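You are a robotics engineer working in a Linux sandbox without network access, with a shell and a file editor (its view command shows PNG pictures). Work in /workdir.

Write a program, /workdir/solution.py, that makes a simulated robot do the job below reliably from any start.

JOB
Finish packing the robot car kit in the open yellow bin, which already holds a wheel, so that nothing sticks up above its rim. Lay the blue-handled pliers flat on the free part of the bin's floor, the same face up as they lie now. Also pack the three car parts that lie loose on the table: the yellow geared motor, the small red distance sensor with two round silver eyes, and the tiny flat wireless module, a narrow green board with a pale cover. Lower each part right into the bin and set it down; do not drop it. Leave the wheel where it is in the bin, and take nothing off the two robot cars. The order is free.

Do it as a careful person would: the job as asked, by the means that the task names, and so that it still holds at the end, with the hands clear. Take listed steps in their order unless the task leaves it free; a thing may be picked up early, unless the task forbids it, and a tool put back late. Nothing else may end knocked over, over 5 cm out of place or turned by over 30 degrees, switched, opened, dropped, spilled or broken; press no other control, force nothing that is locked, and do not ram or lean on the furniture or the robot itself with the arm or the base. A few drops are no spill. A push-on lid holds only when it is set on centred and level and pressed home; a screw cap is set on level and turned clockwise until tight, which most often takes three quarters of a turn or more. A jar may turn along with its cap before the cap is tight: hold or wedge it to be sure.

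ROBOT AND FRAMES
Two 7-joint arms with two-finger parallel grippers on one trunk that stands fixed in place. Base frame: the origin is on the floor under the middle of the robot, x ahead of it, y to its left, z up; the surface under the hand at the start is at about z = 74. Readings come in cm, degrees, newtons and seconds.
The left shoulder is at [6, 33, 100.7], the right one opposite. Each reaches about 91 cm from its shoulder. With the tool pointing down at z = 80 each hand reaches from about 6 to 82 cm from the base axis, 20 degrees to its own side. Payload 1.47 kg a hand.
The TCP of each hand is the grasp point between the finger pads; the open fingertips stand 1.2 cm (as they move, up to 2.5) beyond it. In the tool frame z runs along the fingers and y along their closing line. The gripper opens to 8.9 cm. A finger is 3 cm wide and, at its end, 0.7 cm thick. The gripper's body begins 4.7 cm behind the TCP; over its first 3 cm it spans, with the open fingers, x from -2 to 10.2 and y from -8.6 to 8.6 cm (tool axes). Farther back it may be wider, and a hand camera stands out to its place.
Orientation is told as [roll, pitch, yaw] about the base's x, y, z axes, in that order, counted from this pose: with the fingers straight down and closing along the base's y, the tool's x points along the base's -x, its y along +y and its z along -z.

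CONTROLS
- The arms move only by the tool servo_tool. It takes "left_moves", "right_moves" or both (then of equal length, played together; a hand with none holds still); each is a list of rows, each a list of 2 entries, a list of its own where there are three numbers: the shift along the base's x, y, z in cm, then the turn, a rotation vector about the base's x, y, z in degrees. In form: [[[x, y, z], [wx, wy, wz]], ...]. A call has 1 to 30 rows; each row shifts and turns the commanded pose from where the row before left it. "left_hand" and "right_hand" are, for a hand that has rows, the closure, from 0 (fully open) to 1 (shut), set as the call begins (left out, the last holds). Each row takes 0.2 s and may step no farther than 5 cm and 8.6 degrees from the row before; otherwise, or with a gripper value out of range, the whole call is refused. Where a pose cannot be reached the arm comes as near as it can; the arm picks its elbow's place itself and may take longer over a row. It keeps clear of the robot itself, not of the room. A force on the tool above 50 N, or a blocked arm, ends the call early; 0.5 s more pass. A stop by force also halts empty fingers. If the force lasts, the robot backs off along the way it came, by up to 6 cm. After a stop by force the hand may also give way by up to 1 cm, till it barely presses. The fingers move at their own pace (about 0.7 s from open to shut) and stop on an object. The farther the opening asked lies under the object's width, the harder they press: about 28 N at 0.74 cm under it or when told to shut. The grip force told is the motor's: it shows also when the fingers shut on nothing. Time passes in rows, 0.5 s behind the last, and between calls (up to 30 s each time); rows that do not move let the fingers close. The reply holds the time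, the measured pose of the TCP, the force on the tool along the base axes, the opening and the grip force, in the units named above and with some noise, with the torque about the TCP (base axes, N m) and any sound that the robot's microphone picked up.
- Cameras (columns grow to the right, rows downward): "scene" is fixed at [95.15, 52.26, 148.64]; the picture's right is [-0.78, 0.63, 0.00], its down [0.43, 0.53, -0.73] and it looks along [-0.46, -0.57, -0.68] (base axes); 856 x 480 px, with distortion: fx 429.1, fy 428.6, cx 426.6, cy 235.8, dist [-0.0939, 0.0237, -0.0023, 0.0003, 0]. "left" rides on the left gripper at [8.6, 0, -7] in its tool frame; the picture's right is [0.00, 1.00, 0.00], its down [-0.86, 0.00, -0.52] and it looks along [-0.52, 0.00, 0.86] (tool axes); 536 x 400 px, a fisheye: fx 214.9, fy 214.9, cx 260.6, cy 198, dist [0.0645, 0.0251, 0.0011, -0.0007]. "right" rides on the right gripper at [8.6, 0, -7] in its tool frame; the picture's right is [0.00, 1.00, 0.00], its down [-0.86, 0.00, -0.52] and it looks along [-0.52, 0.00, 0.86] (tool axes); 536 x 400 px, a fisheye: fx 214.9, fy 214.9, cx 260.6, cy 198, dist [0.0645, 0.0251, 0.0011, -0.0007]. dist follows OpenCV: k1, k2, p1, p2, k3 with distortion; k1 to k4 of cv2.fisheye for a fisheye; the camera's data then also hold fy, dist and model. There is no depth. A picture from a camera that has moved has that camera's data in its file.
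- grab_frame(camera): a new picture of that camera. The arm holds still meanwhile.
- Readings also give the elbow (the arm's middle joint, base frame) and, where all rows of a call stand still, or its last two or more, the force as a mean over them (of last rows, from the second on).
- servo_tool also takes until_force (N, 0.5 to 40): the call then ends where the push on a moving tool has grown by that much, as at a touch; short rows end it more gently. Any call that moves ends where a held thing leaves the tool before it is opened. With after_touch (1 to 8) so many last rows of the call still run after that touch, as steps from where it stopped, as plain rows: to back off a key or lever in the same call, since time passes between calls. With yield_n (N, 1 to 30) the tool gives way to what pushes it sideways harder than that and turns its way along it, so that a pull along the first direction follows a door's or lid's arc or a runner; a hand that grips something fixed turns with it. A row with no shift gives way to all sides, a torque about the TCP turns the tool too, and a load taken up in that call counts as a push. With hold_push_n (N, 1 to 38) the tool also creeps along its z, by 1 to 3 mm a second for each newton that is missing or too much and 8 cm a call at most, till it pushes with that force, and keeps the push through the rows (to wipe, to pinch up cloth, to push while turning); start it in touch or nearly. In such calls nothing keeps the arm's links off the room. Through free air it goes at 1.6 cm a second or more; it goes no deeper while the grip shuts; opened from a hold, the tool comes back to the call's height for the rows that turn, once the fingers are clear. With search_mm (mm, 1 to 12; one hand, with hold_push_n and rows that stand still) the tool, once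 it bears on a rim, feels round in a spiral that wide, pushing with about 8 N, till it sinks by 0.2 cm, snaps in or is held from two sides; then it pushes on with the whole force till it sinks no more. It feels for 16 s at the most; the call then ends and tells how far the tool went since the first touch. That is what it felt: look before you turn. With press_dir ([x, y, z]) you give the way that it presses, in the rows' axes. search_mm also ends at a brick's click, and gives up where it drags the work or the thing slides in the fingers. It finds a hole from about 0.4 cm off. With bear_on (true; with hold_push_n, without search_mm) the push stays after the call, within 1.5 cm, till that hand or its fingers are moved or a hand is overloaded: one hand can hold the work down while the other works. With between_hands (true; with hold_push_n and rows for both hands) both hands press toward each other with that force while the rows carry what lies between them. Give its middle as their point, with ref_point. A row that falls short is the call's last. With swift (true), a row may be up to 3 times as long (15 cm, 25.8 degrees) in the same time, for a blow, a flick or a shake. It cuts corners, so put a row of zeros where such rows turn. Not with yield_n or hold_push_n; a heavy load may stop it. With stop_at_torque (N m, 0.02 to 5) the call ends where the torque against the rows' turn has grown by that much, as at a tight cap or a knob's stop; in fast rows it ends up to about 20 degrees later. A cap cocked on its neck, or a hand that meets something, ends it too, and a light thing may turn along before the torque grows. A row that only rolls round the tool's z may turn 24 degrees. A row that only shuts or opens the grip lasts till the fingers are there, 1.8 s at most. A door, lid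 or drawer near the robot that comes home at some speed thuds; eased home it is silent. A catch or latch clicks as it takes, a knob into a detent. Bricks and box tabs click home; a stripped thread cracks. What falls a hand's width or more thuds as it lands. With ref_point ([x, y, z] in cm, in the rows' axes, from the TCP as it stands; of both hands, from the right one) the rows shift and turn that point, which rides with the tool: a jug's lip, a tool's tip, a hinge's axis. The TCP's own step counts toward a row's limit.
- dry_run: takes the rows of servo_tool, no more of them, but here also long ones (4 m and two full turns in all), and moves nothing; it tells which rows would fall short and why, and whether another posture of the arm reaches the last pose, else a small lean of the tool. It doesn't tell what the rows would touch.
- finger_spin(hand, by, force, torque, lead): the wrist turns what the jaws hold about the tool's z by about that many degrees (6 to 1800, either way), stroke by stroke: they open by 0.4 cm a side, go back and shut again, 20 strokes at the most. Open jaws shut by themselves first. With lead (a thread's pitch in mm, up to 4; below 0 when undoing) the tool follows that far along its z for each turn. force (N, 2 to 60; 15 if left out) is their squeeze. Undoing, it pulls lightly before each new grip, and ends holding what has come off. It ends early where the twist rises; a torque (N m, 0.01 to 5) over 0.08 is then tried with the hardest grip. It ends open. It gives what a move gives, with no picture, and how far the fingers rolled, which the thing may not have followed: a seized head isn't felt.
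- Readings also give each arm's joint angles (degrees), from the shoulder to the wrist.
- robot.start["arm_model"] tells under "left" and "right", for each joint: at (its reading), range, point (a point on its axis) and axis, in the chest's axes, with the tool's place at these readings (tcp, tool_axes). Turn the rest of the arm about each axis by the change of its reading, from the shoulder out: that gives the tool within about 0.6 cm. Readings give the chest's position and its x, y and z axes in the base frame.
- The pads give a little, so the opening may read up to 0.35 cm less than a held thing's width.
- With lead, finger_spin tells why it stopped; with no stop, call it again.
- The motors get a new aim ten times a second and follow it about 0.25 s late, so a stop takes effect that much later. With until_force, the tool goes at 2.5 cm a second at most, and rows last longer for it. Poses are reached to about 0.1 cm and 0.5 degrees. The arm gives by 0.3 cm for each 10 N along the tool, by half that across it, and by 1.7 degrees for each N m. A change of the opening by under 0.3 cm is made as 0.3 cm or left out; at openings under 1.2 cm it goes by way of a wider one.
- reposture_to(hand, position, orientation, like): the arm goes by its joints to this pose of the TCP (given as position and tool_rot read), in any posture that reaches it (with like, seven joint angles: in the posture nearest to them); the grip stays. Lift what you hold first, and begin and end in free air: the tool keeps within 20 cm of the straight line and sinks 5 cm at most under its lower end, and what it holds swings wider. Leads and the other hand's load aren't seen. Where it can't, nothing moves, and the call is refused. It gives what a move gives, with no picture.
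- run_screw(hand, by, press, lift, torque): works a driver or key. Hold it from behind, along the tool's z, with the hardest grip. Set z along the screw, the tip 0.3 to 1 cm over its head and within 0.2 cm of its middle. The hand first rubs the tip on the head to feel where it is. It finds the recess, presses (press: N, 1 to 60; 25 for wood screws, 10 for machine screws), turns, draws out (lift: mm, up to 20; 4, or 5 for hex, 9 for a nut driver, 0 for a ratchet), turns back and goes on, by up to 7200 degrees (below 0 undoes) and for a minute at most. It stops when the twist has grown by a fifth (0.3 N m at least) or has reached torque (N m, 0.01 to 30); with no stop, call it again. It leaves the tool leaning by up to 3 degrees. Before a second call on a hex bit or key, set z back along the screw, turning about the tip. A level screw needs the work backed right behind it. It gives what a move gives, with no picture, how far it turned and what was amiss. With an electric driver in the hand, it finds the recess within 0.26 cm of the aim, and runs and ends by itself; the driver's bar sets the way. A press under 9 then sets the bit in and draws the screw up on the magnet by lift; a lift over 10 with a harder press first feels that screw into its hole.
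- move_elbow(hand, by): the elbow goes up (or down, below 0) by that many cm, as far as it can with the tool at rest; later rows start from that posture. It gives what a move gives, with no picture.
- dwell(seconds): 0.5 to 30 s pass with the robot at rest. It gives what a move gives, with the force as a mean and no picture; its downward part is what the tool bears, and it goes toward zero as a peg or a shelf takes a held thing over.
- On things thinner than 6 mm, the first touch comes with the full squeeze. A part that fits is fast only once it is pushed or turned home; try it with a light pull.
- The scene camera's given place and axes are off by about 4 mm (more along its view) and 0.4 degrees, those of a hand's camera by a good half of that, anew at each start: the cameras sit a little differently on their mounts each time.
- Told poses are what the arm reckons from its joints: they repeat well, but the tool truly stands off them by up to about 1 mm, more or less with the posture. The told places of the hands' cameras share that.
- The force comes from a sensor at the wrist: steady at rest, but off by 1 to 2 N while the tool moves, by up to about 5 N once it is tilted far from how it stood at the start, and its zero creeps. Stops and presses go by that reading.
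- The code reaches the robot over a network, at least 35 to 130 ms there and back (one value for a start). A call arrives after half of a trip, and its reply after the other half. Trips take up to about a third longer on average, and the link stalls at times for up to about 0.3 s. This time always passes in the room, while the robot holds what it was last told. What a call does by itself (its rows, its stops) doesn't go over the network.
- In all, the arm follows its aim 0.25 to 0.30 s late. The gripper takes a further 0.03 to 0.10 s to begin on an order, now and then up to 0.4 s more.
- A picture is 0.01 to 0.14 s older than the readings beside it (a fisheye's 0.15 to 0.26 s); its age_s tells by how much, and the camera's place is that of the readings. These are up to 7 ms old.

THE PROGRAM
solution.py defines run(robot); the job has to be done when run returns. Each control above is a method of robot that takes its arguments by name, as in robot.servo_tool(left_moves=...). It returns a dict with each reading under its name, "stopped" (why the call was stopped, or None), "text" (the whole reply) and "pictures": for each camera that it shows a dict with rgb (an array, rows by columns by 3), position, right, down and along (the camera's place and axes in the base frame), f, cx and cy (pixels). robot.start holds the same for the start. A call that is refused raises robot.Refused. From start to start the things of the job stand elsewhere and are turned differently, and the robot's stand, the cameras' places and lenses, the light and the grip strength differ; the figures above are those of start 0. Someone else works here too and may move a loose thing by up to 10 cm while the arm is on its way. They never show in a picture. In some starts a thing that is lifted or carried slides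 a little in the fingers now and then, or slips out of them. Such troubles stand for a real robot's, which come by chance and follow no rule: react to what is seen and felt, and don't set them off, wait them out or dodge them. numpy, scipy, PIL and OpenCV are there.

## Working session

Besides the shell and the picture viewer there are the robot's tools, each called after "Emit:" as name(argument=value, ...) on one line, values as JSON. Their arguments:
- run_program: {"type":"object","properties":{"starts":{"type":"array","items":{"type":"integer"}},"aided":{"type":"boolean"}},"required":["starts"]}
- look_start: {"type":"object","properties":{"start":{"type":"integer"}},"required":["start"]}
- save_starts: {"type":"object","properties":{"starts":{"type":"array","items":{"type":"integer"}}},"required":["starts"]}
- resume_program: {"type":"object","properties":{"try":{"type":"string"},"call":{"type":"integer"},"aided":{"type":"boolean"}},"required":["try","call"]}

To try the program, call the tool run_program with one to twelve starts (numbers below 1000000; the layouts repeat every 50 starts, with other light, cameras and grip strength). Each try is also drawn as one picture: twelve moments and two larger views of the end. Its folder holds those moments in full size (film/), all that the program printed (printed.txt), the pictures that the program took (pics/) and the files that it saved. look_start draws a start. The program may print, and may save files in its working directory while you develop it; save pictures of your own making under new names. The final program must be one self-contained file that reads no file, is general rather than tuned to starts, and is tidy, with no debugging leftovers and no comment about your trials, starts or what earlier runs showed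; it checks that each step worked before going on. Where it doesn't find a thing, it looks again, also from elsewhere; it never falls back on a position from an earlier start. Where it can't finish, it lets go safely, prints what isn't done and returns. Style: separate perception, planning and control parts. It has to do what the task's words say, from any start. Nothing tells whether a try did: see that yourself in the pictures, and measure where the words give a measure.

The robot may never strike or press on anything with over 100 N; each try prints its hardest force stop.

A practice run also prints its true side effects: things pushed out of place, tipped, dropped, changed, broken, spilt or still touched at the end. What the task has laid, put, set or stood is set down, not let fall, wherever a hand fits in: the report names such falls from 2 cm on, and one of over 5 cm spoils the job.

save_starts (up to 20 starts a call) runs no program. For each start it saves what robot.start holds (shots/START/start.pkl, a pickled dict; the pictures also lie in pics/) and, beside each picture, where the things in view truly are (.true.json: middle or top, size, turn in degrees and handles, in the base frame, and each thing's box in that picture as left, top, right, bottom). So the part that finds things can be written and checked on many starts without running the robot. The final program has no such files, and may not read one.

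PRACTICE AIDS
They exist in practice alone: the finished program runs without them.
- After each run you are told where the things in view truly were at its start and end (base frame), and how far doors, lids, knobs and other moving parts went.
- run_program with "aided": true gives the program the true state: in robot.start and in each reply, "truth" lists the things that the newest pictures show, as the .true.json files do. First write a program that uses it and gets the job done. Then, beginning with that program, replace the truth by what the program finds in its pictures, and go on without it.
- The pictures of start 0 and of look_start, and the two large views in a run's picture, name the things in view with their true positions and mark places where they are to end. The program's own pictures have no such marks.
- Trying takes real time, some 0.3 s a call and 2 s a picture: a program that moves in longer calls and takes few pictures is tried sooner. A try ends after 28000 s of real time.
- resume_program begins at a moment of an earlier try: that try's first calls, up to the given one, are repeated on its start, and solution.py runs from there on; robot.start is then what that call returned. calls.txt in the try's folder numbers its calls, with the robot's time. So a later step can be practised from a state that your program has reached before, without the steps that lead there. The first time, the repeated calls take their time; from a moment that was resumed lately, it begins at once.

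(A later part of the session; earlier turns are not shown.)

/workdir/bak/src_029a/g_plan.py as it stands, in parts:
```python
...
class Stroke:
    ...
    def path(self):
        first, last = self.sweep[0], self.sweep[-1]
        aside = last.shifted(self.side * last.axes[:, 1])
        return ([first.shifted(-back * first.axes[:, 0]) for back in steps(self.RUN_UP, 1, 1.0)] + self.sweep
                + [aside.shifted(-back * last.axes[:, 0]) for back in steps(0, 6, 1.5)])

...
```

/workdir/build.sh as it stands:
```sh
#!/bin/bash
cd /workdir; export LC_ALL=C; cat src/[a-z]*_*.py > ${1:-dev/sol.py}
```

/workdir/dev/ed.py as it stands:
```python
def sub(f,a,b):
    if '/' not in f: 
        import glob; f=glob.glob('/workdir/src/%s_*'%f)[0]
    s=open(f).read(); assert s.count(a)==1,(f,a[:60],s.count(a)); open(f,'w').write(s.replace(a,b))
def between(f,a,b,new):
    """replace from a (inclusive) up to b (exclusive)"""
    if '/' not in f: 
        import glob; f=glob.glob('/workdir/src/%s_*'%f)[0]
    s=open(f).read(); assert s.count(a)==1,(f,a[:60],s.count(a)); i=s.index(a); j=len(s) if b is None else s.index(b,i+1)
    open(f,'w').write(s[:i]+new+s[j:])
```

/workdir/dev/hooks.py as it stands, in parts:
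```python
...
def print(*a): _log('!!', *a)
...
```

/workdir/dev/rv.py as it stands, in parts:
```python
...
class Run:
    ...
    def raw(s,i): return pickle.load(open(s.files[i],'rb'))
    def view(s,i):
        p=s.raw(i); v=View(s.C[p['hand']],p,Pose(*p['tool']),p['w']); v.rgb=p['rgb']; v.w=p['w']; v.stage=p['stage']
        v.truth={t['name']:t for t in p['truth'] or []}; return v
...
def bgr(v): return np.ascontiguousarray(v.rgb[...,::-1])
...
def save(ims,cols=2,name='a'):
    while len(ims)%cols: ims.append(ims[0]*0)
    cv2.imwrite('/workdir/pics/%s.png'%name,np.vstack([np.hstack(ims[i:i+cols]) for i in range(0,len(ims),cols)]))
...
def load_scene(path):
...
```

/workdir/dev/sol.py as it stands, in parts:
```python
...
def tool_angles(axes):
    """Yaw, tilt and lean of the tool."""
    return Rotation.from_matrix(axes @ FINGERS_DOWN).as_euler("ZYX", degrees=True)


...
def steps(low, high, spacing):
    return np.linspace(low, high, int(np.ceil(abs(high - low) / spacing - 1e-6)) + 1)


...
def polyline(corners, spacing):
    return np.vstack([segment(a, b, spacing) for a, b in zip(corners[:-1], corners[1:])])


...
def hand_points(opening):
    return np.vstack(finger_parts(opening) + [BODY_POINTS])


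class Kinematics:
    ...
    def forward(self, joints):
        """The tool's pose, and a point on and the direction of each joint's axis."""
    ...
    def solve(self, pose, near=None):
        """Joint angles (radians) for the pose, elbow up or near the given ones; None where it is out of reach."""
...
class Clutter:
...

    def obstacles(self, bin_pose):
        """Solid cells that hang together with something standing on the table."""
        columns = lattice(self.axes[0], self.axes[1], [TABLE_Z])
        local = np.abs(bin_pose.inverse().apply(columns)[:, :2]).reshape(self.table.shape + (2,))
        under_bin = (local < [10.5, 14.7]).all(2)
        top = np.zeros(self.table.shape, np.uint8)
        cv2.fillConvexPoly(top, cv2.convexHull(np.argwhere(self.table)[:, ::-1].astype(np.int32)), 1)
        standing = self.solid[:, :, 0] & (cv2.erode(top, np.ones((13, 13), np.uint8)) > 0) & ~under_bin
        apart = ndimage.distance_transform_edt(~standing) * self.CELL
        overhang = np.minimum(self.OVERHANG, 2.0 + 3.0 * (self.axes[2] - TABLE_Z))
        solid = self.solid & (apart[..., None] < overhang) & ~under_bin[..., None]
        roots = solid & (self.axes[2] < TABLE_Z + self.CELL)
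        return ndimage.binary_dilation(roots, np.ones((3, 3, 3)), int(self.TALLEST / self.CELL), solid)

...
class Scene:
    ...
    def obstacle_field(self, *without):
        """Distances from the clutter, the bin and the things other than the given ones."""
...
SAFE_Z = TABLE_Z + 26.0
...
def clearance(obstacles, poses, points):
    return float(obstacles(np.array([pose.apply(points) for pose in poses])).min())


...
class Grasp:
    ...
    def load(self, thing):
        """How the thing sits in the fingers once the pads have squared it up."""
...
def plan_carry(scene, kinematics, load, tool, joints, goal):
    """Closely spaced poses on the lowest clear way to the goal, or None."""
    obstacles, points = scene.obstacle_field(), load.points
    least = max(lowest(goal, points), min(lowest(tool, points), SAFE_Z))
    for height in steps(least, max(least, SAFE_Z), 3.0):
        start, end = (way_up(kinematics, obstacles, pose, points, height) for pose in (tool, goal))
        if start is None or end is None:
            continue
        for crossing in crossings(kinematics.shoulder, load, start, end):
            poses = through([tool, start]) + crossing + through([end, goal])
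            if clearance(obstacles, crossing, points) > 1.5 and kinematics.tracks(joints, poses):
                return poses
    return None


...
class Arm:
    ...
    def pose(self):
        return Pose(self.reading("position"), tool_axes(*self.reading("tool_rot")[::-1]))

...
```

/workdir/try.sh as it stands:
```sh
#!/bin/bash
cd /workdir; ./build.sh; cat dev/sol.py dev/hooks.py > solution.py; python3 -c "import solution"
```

View /workdir/runs/046_start31418/film.png

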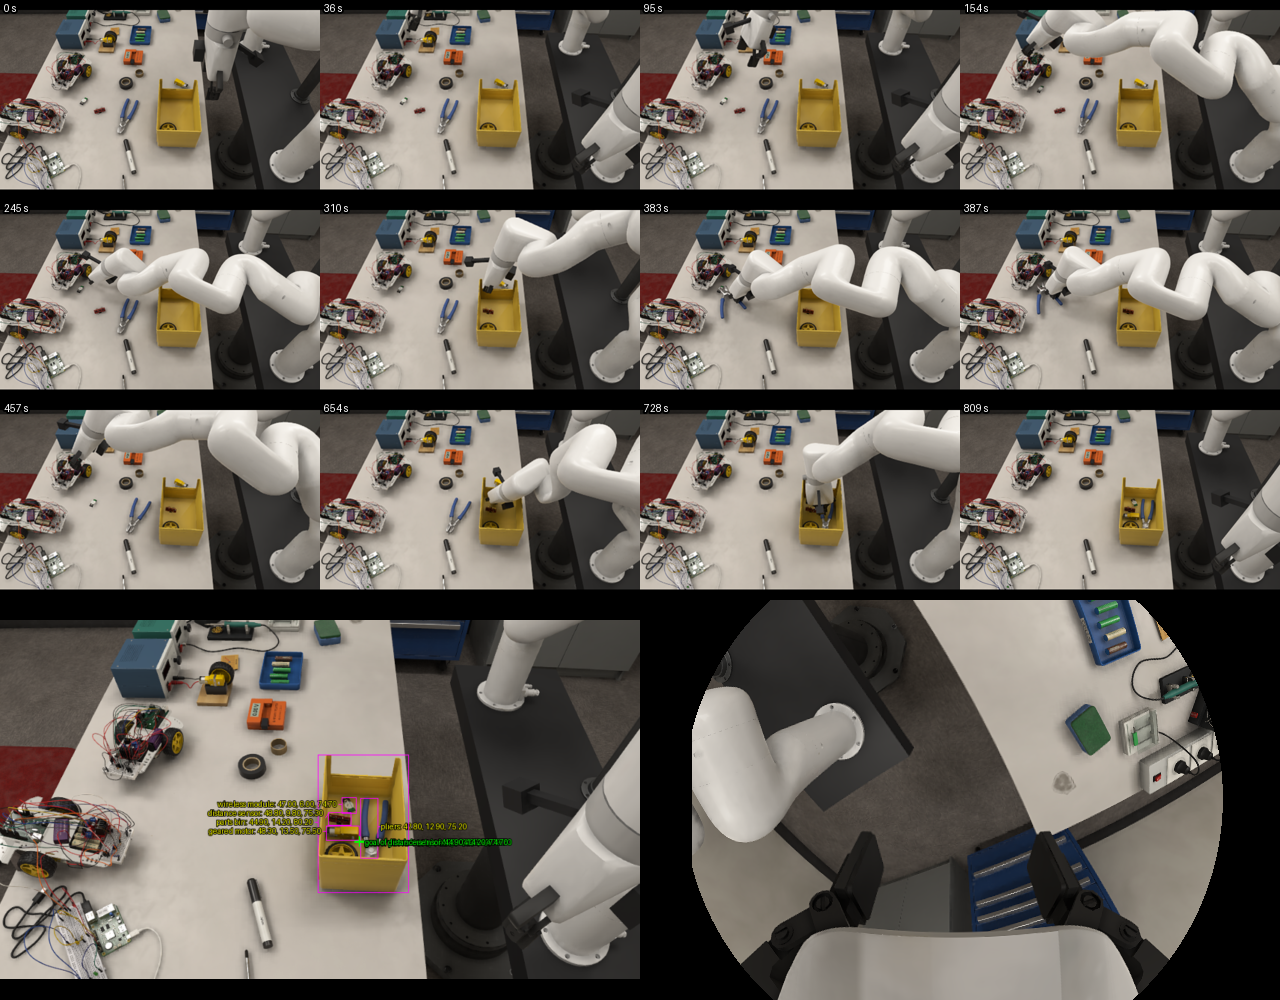

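```bash
cd /workdir/dev; cat > t_r5.py <<'E'
from rv import *
import sys
sc,K,tools,joints,loads=load_scene('046_start31418/scene201.gz')
k=K['left']; j=joints['left']; t=tools['left']
print('q',np.degrees(j),'tool',t.position,tool_angles(t.axes))
print('elbow-up q',np.degrees(k.solve(t)))
ob=sc.obstacle_field()
for name,q in(('real',j),('planned',k.solve(t))):
    P=k.forward(q)[1]; L=polyline(P[1:],2.0); print(name,P[1:].round(0).tolist(),'clear %.1f'%ob(L).min())
print('hand clear',clearance(ob,[t],hand_points(3.4)))
R=Run('046_start31418')
for i in range(33,60):
    p=R.raw(i); b=[x for x in p['truth'] if x['name']=='parts bin']
    print(i,p['stage'],b[0].get('centre',b[0].get('top'))[:2] if b else None,end='; ')
E
python3 t_r5.py; grep "carry w" ../runs/046_start31418/log.txt
```

```text
q [ 35.4  78.8 -17.9  24.3  -6.6  99.7 110.5] tool [64.56  8.66 78.15] [-101.5   30.3  -12.7]
elbow-up q [ 31.68  76.81   0.    26.63 -23.07  99.74 114.39]
real [[6.0, 33.0, 101.0], [29.0, 16.0, 106.0], [31.0, 17.0, 101.0], [61.0, -1.0, 102.0], [61.0, -1.0, 102.0], [66.0, 1.0, 91.0]] clear 12.5
planned [[6.0, 33.0, 101.0], [30.0, 18.0, 107.0], [31.0, 17.0, 102.0], [61.0, -1.0, 102.0], [61.0, -1.0, 102.0], [66.0, 1.0, 91.0]] clear 12.5
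hand clear 0.8026983737945557
33 stow [46.0, 15.0]; 34 confirm [46.0, 15.0]; 35 close_in [46.0, 15.0]; 36 measure_load [46.0, 15.0]; 37  [46.0, 15.0]; 38 search [44.9, 14.2]; 39 search [44.9, 14.2]; 40 search [44.9, 14.2]; 41 plan [44.9, 14.2]; 42 plan [44.9, 14.2]; 43 plan [44.9, 14.2]; 44 plan [44.9, 14.2]; 45 plan [44.9, 14.2]; 46 plan [44.9, 14.2]; 47 close_in [44.9, 14.2]; 48 search [44.9, 14.2]; 49 search [44.9, 14.2]; 50 search [44.9, 14.2]; 51 plan [44.9, 14.2]; 52 plan [44.9, 14.2]; 53 plan [44.9, 14.2]; 54 plan [44.9, 14.2]; 55 plan [44.9, 14.2]; 56 plan [44.9, 14.2]; 57 close_in [44.9, 14.2]; 58 stow [44.9, 14.2]; 59 confirm [44.9, 14.2]; [285|137] carry w 1.51 q [ 16.  -3.  11. 134.   2.  34.  14.] elbow z 130
[372|163] carry w 1.36 q [ 14.  53.   8.  71. -21.  35. -12.] elbow z 114
[413|196] carry w 1.36 q [ 36.  72. -16.  32.  -9.  98. 110.] elbow z 105
[641|284] carry w 1.60 q [-20.  -8.  48. 139.  50.  28. -81.] elbow z 130
[712|318] carry w 1.60 q [ 30.   8.   3. 113.  -4.  72. 124.] elbow z 129
[778|344] carry w 1.84 q [ 30.  -3.  -2. 131. -13.  46.  36.] elbow z 130
```

```bash
cd /workdir/dev; cat t_map.py | head -30; cat > t_r6.py <<'E'
from rv import *
ims=[]
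for f in('scene432','scene465'):
    sc,K,tools,joints,loads=load_scene('046_start271828/%s.gz'%f)
    ob=sc.clutter.obstacles(sc.bin_pose); h=(ob*np.arange(1,ob.shape[2]+1)).max(2)
    im=np.zeros(h.shape+(3,),np.uint8); im[sc.clutter.table]=(200,200,200); im[h>0]=cv2.applyColorMap((h*6).clip(0,255).astype(np.uint8),cv2.COLORMAP_JET)[h>0]
    for s in sc.loose.values():
        c=((s.pose.position-sc.clutter.LOW)/.5).astype(int); cv2.circle(im,(c[1],c[0]),3,(255,0,255),1)
    ims.append(cv2.resize(im[::-1,::-1],None,fx=2,fy=2,interpolation=0)[:400,:500])
R=Run('046_start271828'); v=R.view(73); im=bgr(v); im[v.bare]=im[v.bare]//2+np.uint8([0,100,0]); ims.append(im[:400,:500])
save(ims,3)
E
python3 t_r6.py
```

```text
from rv import *
def hm(sc,c,half=22,z=7,mark=None):
    cl=sc.clutter; ob=cl.obstacles(sc.bin_pose)
    i0,j0=np.round((c[:2]-cl.LOW[:2])/cl.CELL).astype(int); n=int(half/cl.CELL)
    sub=np.pad(ob,((n,n),(n,n),(0,0)))[i0:i0+2*n,j0:j0+2*n]
    ims=[]
    for lo,hi in((0,2),(3,6),(7,11),(12,22)):
        k=sub[:,:,int(lo*2):int(hi*2)].mean(2)
        im=np.where(k>0,150-150*k,255).astype(np.uint8)[::-1,::-1]
        im=cv2.cvtColor(cv2.resize(im,(300,300),interpolation=cv2.INTER_NEAREST),cv2.COLOR_GRAY2BGR)
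        s=300/(2*half)
        for kind,sg in sc.loose.items():
            for p in sg.pose.apply(kind.points(.4)):
                cv2.circle(im,(int(150-(p[1]-c[1])*s),int(150-(p[0]-c[0])*s)),0,(0,160,0),-1)
        cv2.circle(im,(150,150),2,(255,0,255),-1)
        if mark is not None:
            for p in mark:
                if lo<=p[2]-74<hi: cv2.circle(im,(int(150-(p[1]-c[1])*s),int(150-(p[0]-c[0])*s)),0,(0,0,255),-1)
        cv2.putText(im,'z %d-%d'%(lo,hi),(3,14),0,.5,(255,0,0),1); cv2.rectangle(im,(0,0),(299,299),(255,0,0)); ims.append(im)
    return ims
if __name__=='__main__':
    ims=[]
    for f,c in(('017_start1/scene146.gz',[79.6,14.2]),('017_start15/scene123.gz',[81.4,11.9]),('017_start7/scene136.gz',[75.8,18.4])):
        ims+=hm(load_scene(f)[0],np.array(c))
    save(ims,4)
```

View /workdir/pics/a.png

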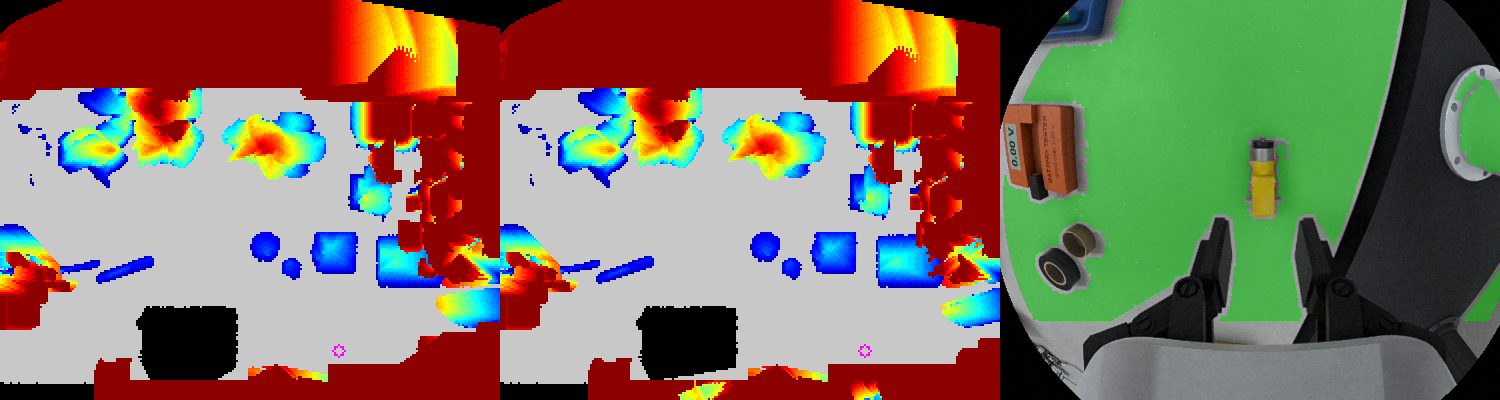

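```bash
cd /workdir/dev; cat > t_r7.py <<'E'
from rv import *
import os
ims=[]; seen=set()
for f in sorted(glob.glob('/workdir/runs/0[34]*/scene*.gz'))[::-1]:
    d=os.path.dirname(f)
    if d in seen: continue
    seen.add(d)
    t=pickle.load(gzip.open(f,'rb'))['table']
    im=np.zeros(t.shape+(3,),np.uint8); im[t]=(0,0,255)
    n,lab,st,_=cv2.connectedComponentsWithStats(t.astype(np.uint8)); big=lab==1+np.argmax(st[1:,4]); im[big]=(200,200,200)
    for m,c in((t,(0,255,255)),(big,(0,255,0))): cv2.polylines(im,[cv2.convexHull(np.argwhere(m)[:,::-1].astype(np.int32))],True,c)
    im=np.ascontiguousarray(im[::-1,::-1]); cv2.putText(im,d[14:].replace('start',''),(3,110),0,.45,(255,0,0),1); ims.append(np.pad(im,((2,2),(2,2),(0,0)),constant_values=90))
    if len(ims)==24: break
save(ims,6)
E
python3 t_r7.py
```

```text
(no output)
```

View /workdir/pics/a.png

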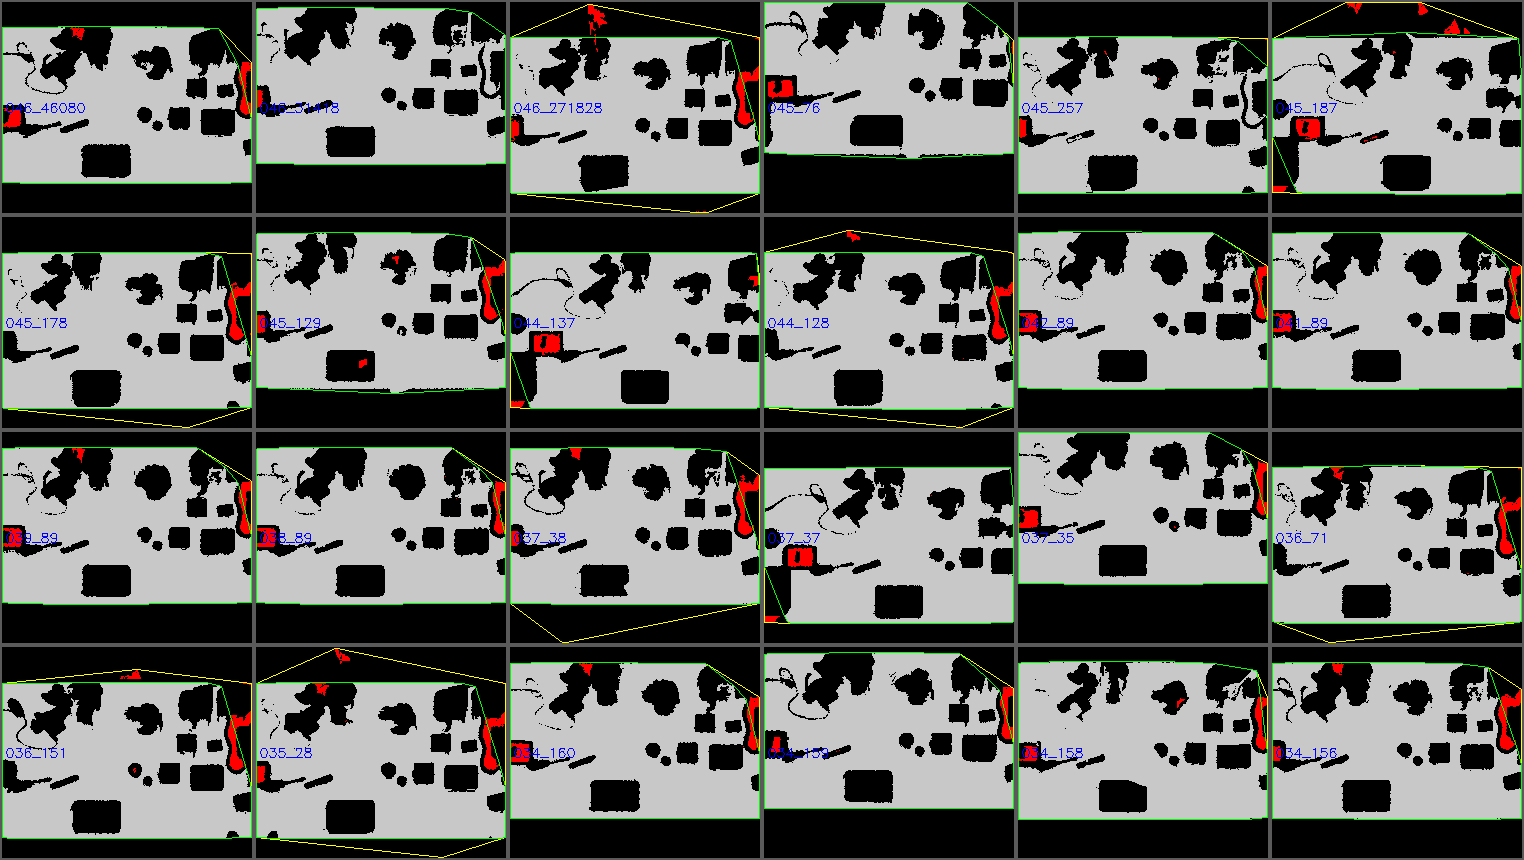

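```bash
cd /workdir/dev; python3 - <<'E'
from ed import *
sub('f','''        top = np.zeros(self.table.shape, np.uint8)
        cv2.fillConvexPoly(top, cv2.convexHull(np.argwhere(self.table)[:, ::-1].astype(np.int32)), 1)
        standing = self.solid[:, :, 0] & (cv2.erode(top, np.ones((13, 13), np.uint8)) > 0) & ~under_bin
''','''        standing = self.solid[:, :, 0] & self.table_top() & ~under_bin
''')
sub('f','''    def obstacles(self, bin_pose):
''','''    def table_top(self):
        """The columns within the rectangle about the large stretches of bare table, less a margin."""
        _, labels, stats, _ = cv2.connectedComponentsWithStats(self.table.astype(np.uint8))
        areas = stats[labels, cv2.CC_STAT_AREA] * self.table
        outline = cv2.minAreaRect(np.argwhere(areas >= 0.05 * areas.max())[:, ::-1].astype(np.int32))
        top = cv2.fillConvexPoly(np.zeros(self.table.shape, np.uint8), cv2.boxPoints(outline).astype(np.int32), 1)
        return cv2.erode(top, np.ones((13, 13), np.uint8)) > 0

    def obstacles(self, bin_pose):
''')
sub('g','''    """Closely spaced poses on the lowest clear way to the goal, or None."""
''','''    """Closely spaced poses on the lowest clear way to the goal, rather one with room for a load that sags; or None."""
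''')
sub('g','''    for height in steps(least, max(least, SAFE_Z), 3.0):
''','''    for needed, height in itertools.product((4.0, 1.5), steps(least, max(least, SAFE_Z), 3.0)):
''')
sub('g','clearance(obstacles, crossing, points) > 1.5 and','clearance(obstacles, crossing, points) > needed and')
E
cd ..; ./build.sh; cd dev; cat > t_r8.py <<'E'
from rv import *
import os
ims=[]; seen=set()
for f in sorted(glob.glob('/workdir/runs/0[34]*/scene*.gz'))[::-1]:
    d=os.path.dirname(f)
    if d in seen or '_start89' in d: continue
    seen.add(d)
    sc=load_scene(f[14:])[0]
    ob=sc.clutter.obstacles(sc.bin_pose); h=(ob*np.arange(1,ob.shape[2]+1)).max(2)
    im=np.zeros(h.shape+(3,),np.uint8); im[sc.clutter.table]=(200,200,200); im[h>0]=cv2.applyColorMap((h*6).clip(0,255).astype(np.uint8),cv2.COLORMAP_JET)[h>0]
    im=np.ascontiguousarray(im[::-1,::-1]); cv2.putText(im,d[14:].replace('start',''),(3,205),0,.45,(255,255,255),1); ims.append(np.pad(im,((2,2),(2,2),(0,0)),constant_values=90))
    if len(ims)==18: break
save(ims,6)
E
python3 t_r8.py
```

```text
(no output)
```

View /workdir/pics/a.png

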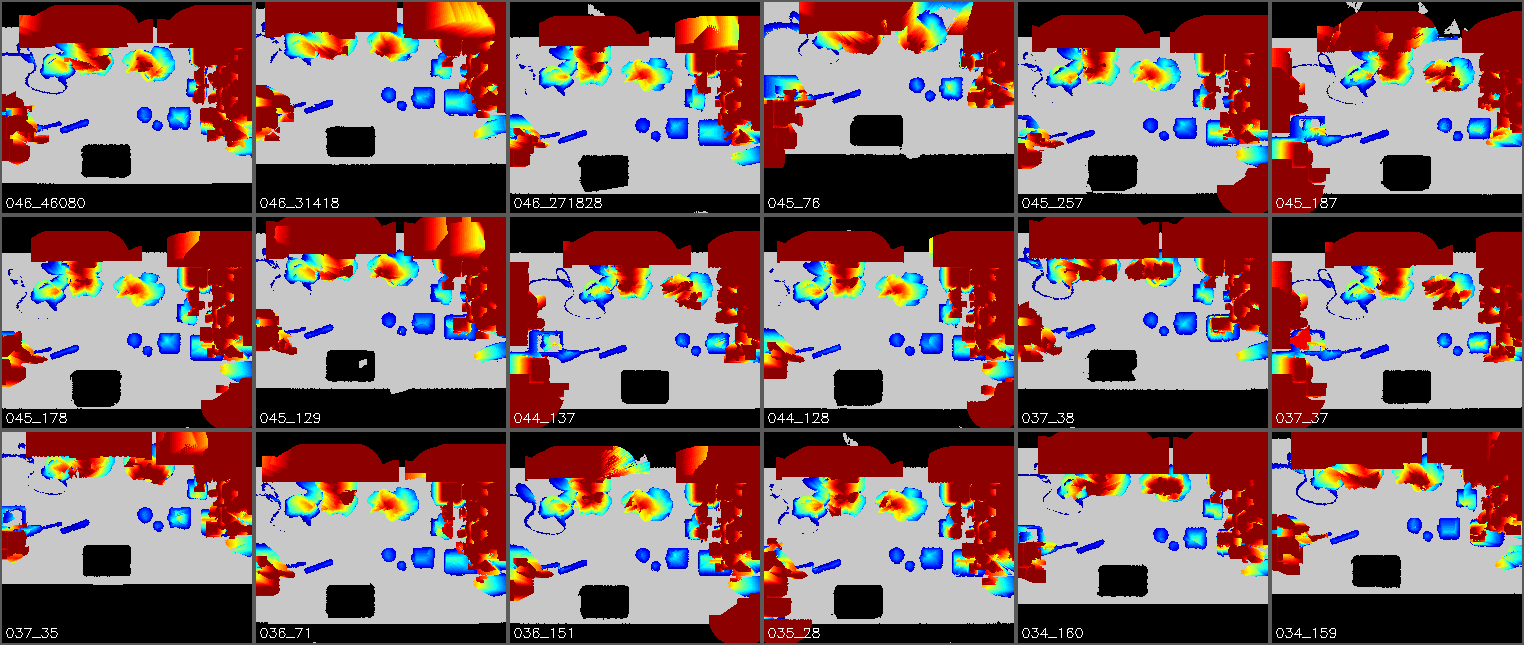

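```bash
cd /workdir
./try.sh; awk 'length>120' dev/sol.py; cp -r src bak/src_047
```

```text
(no output)
```

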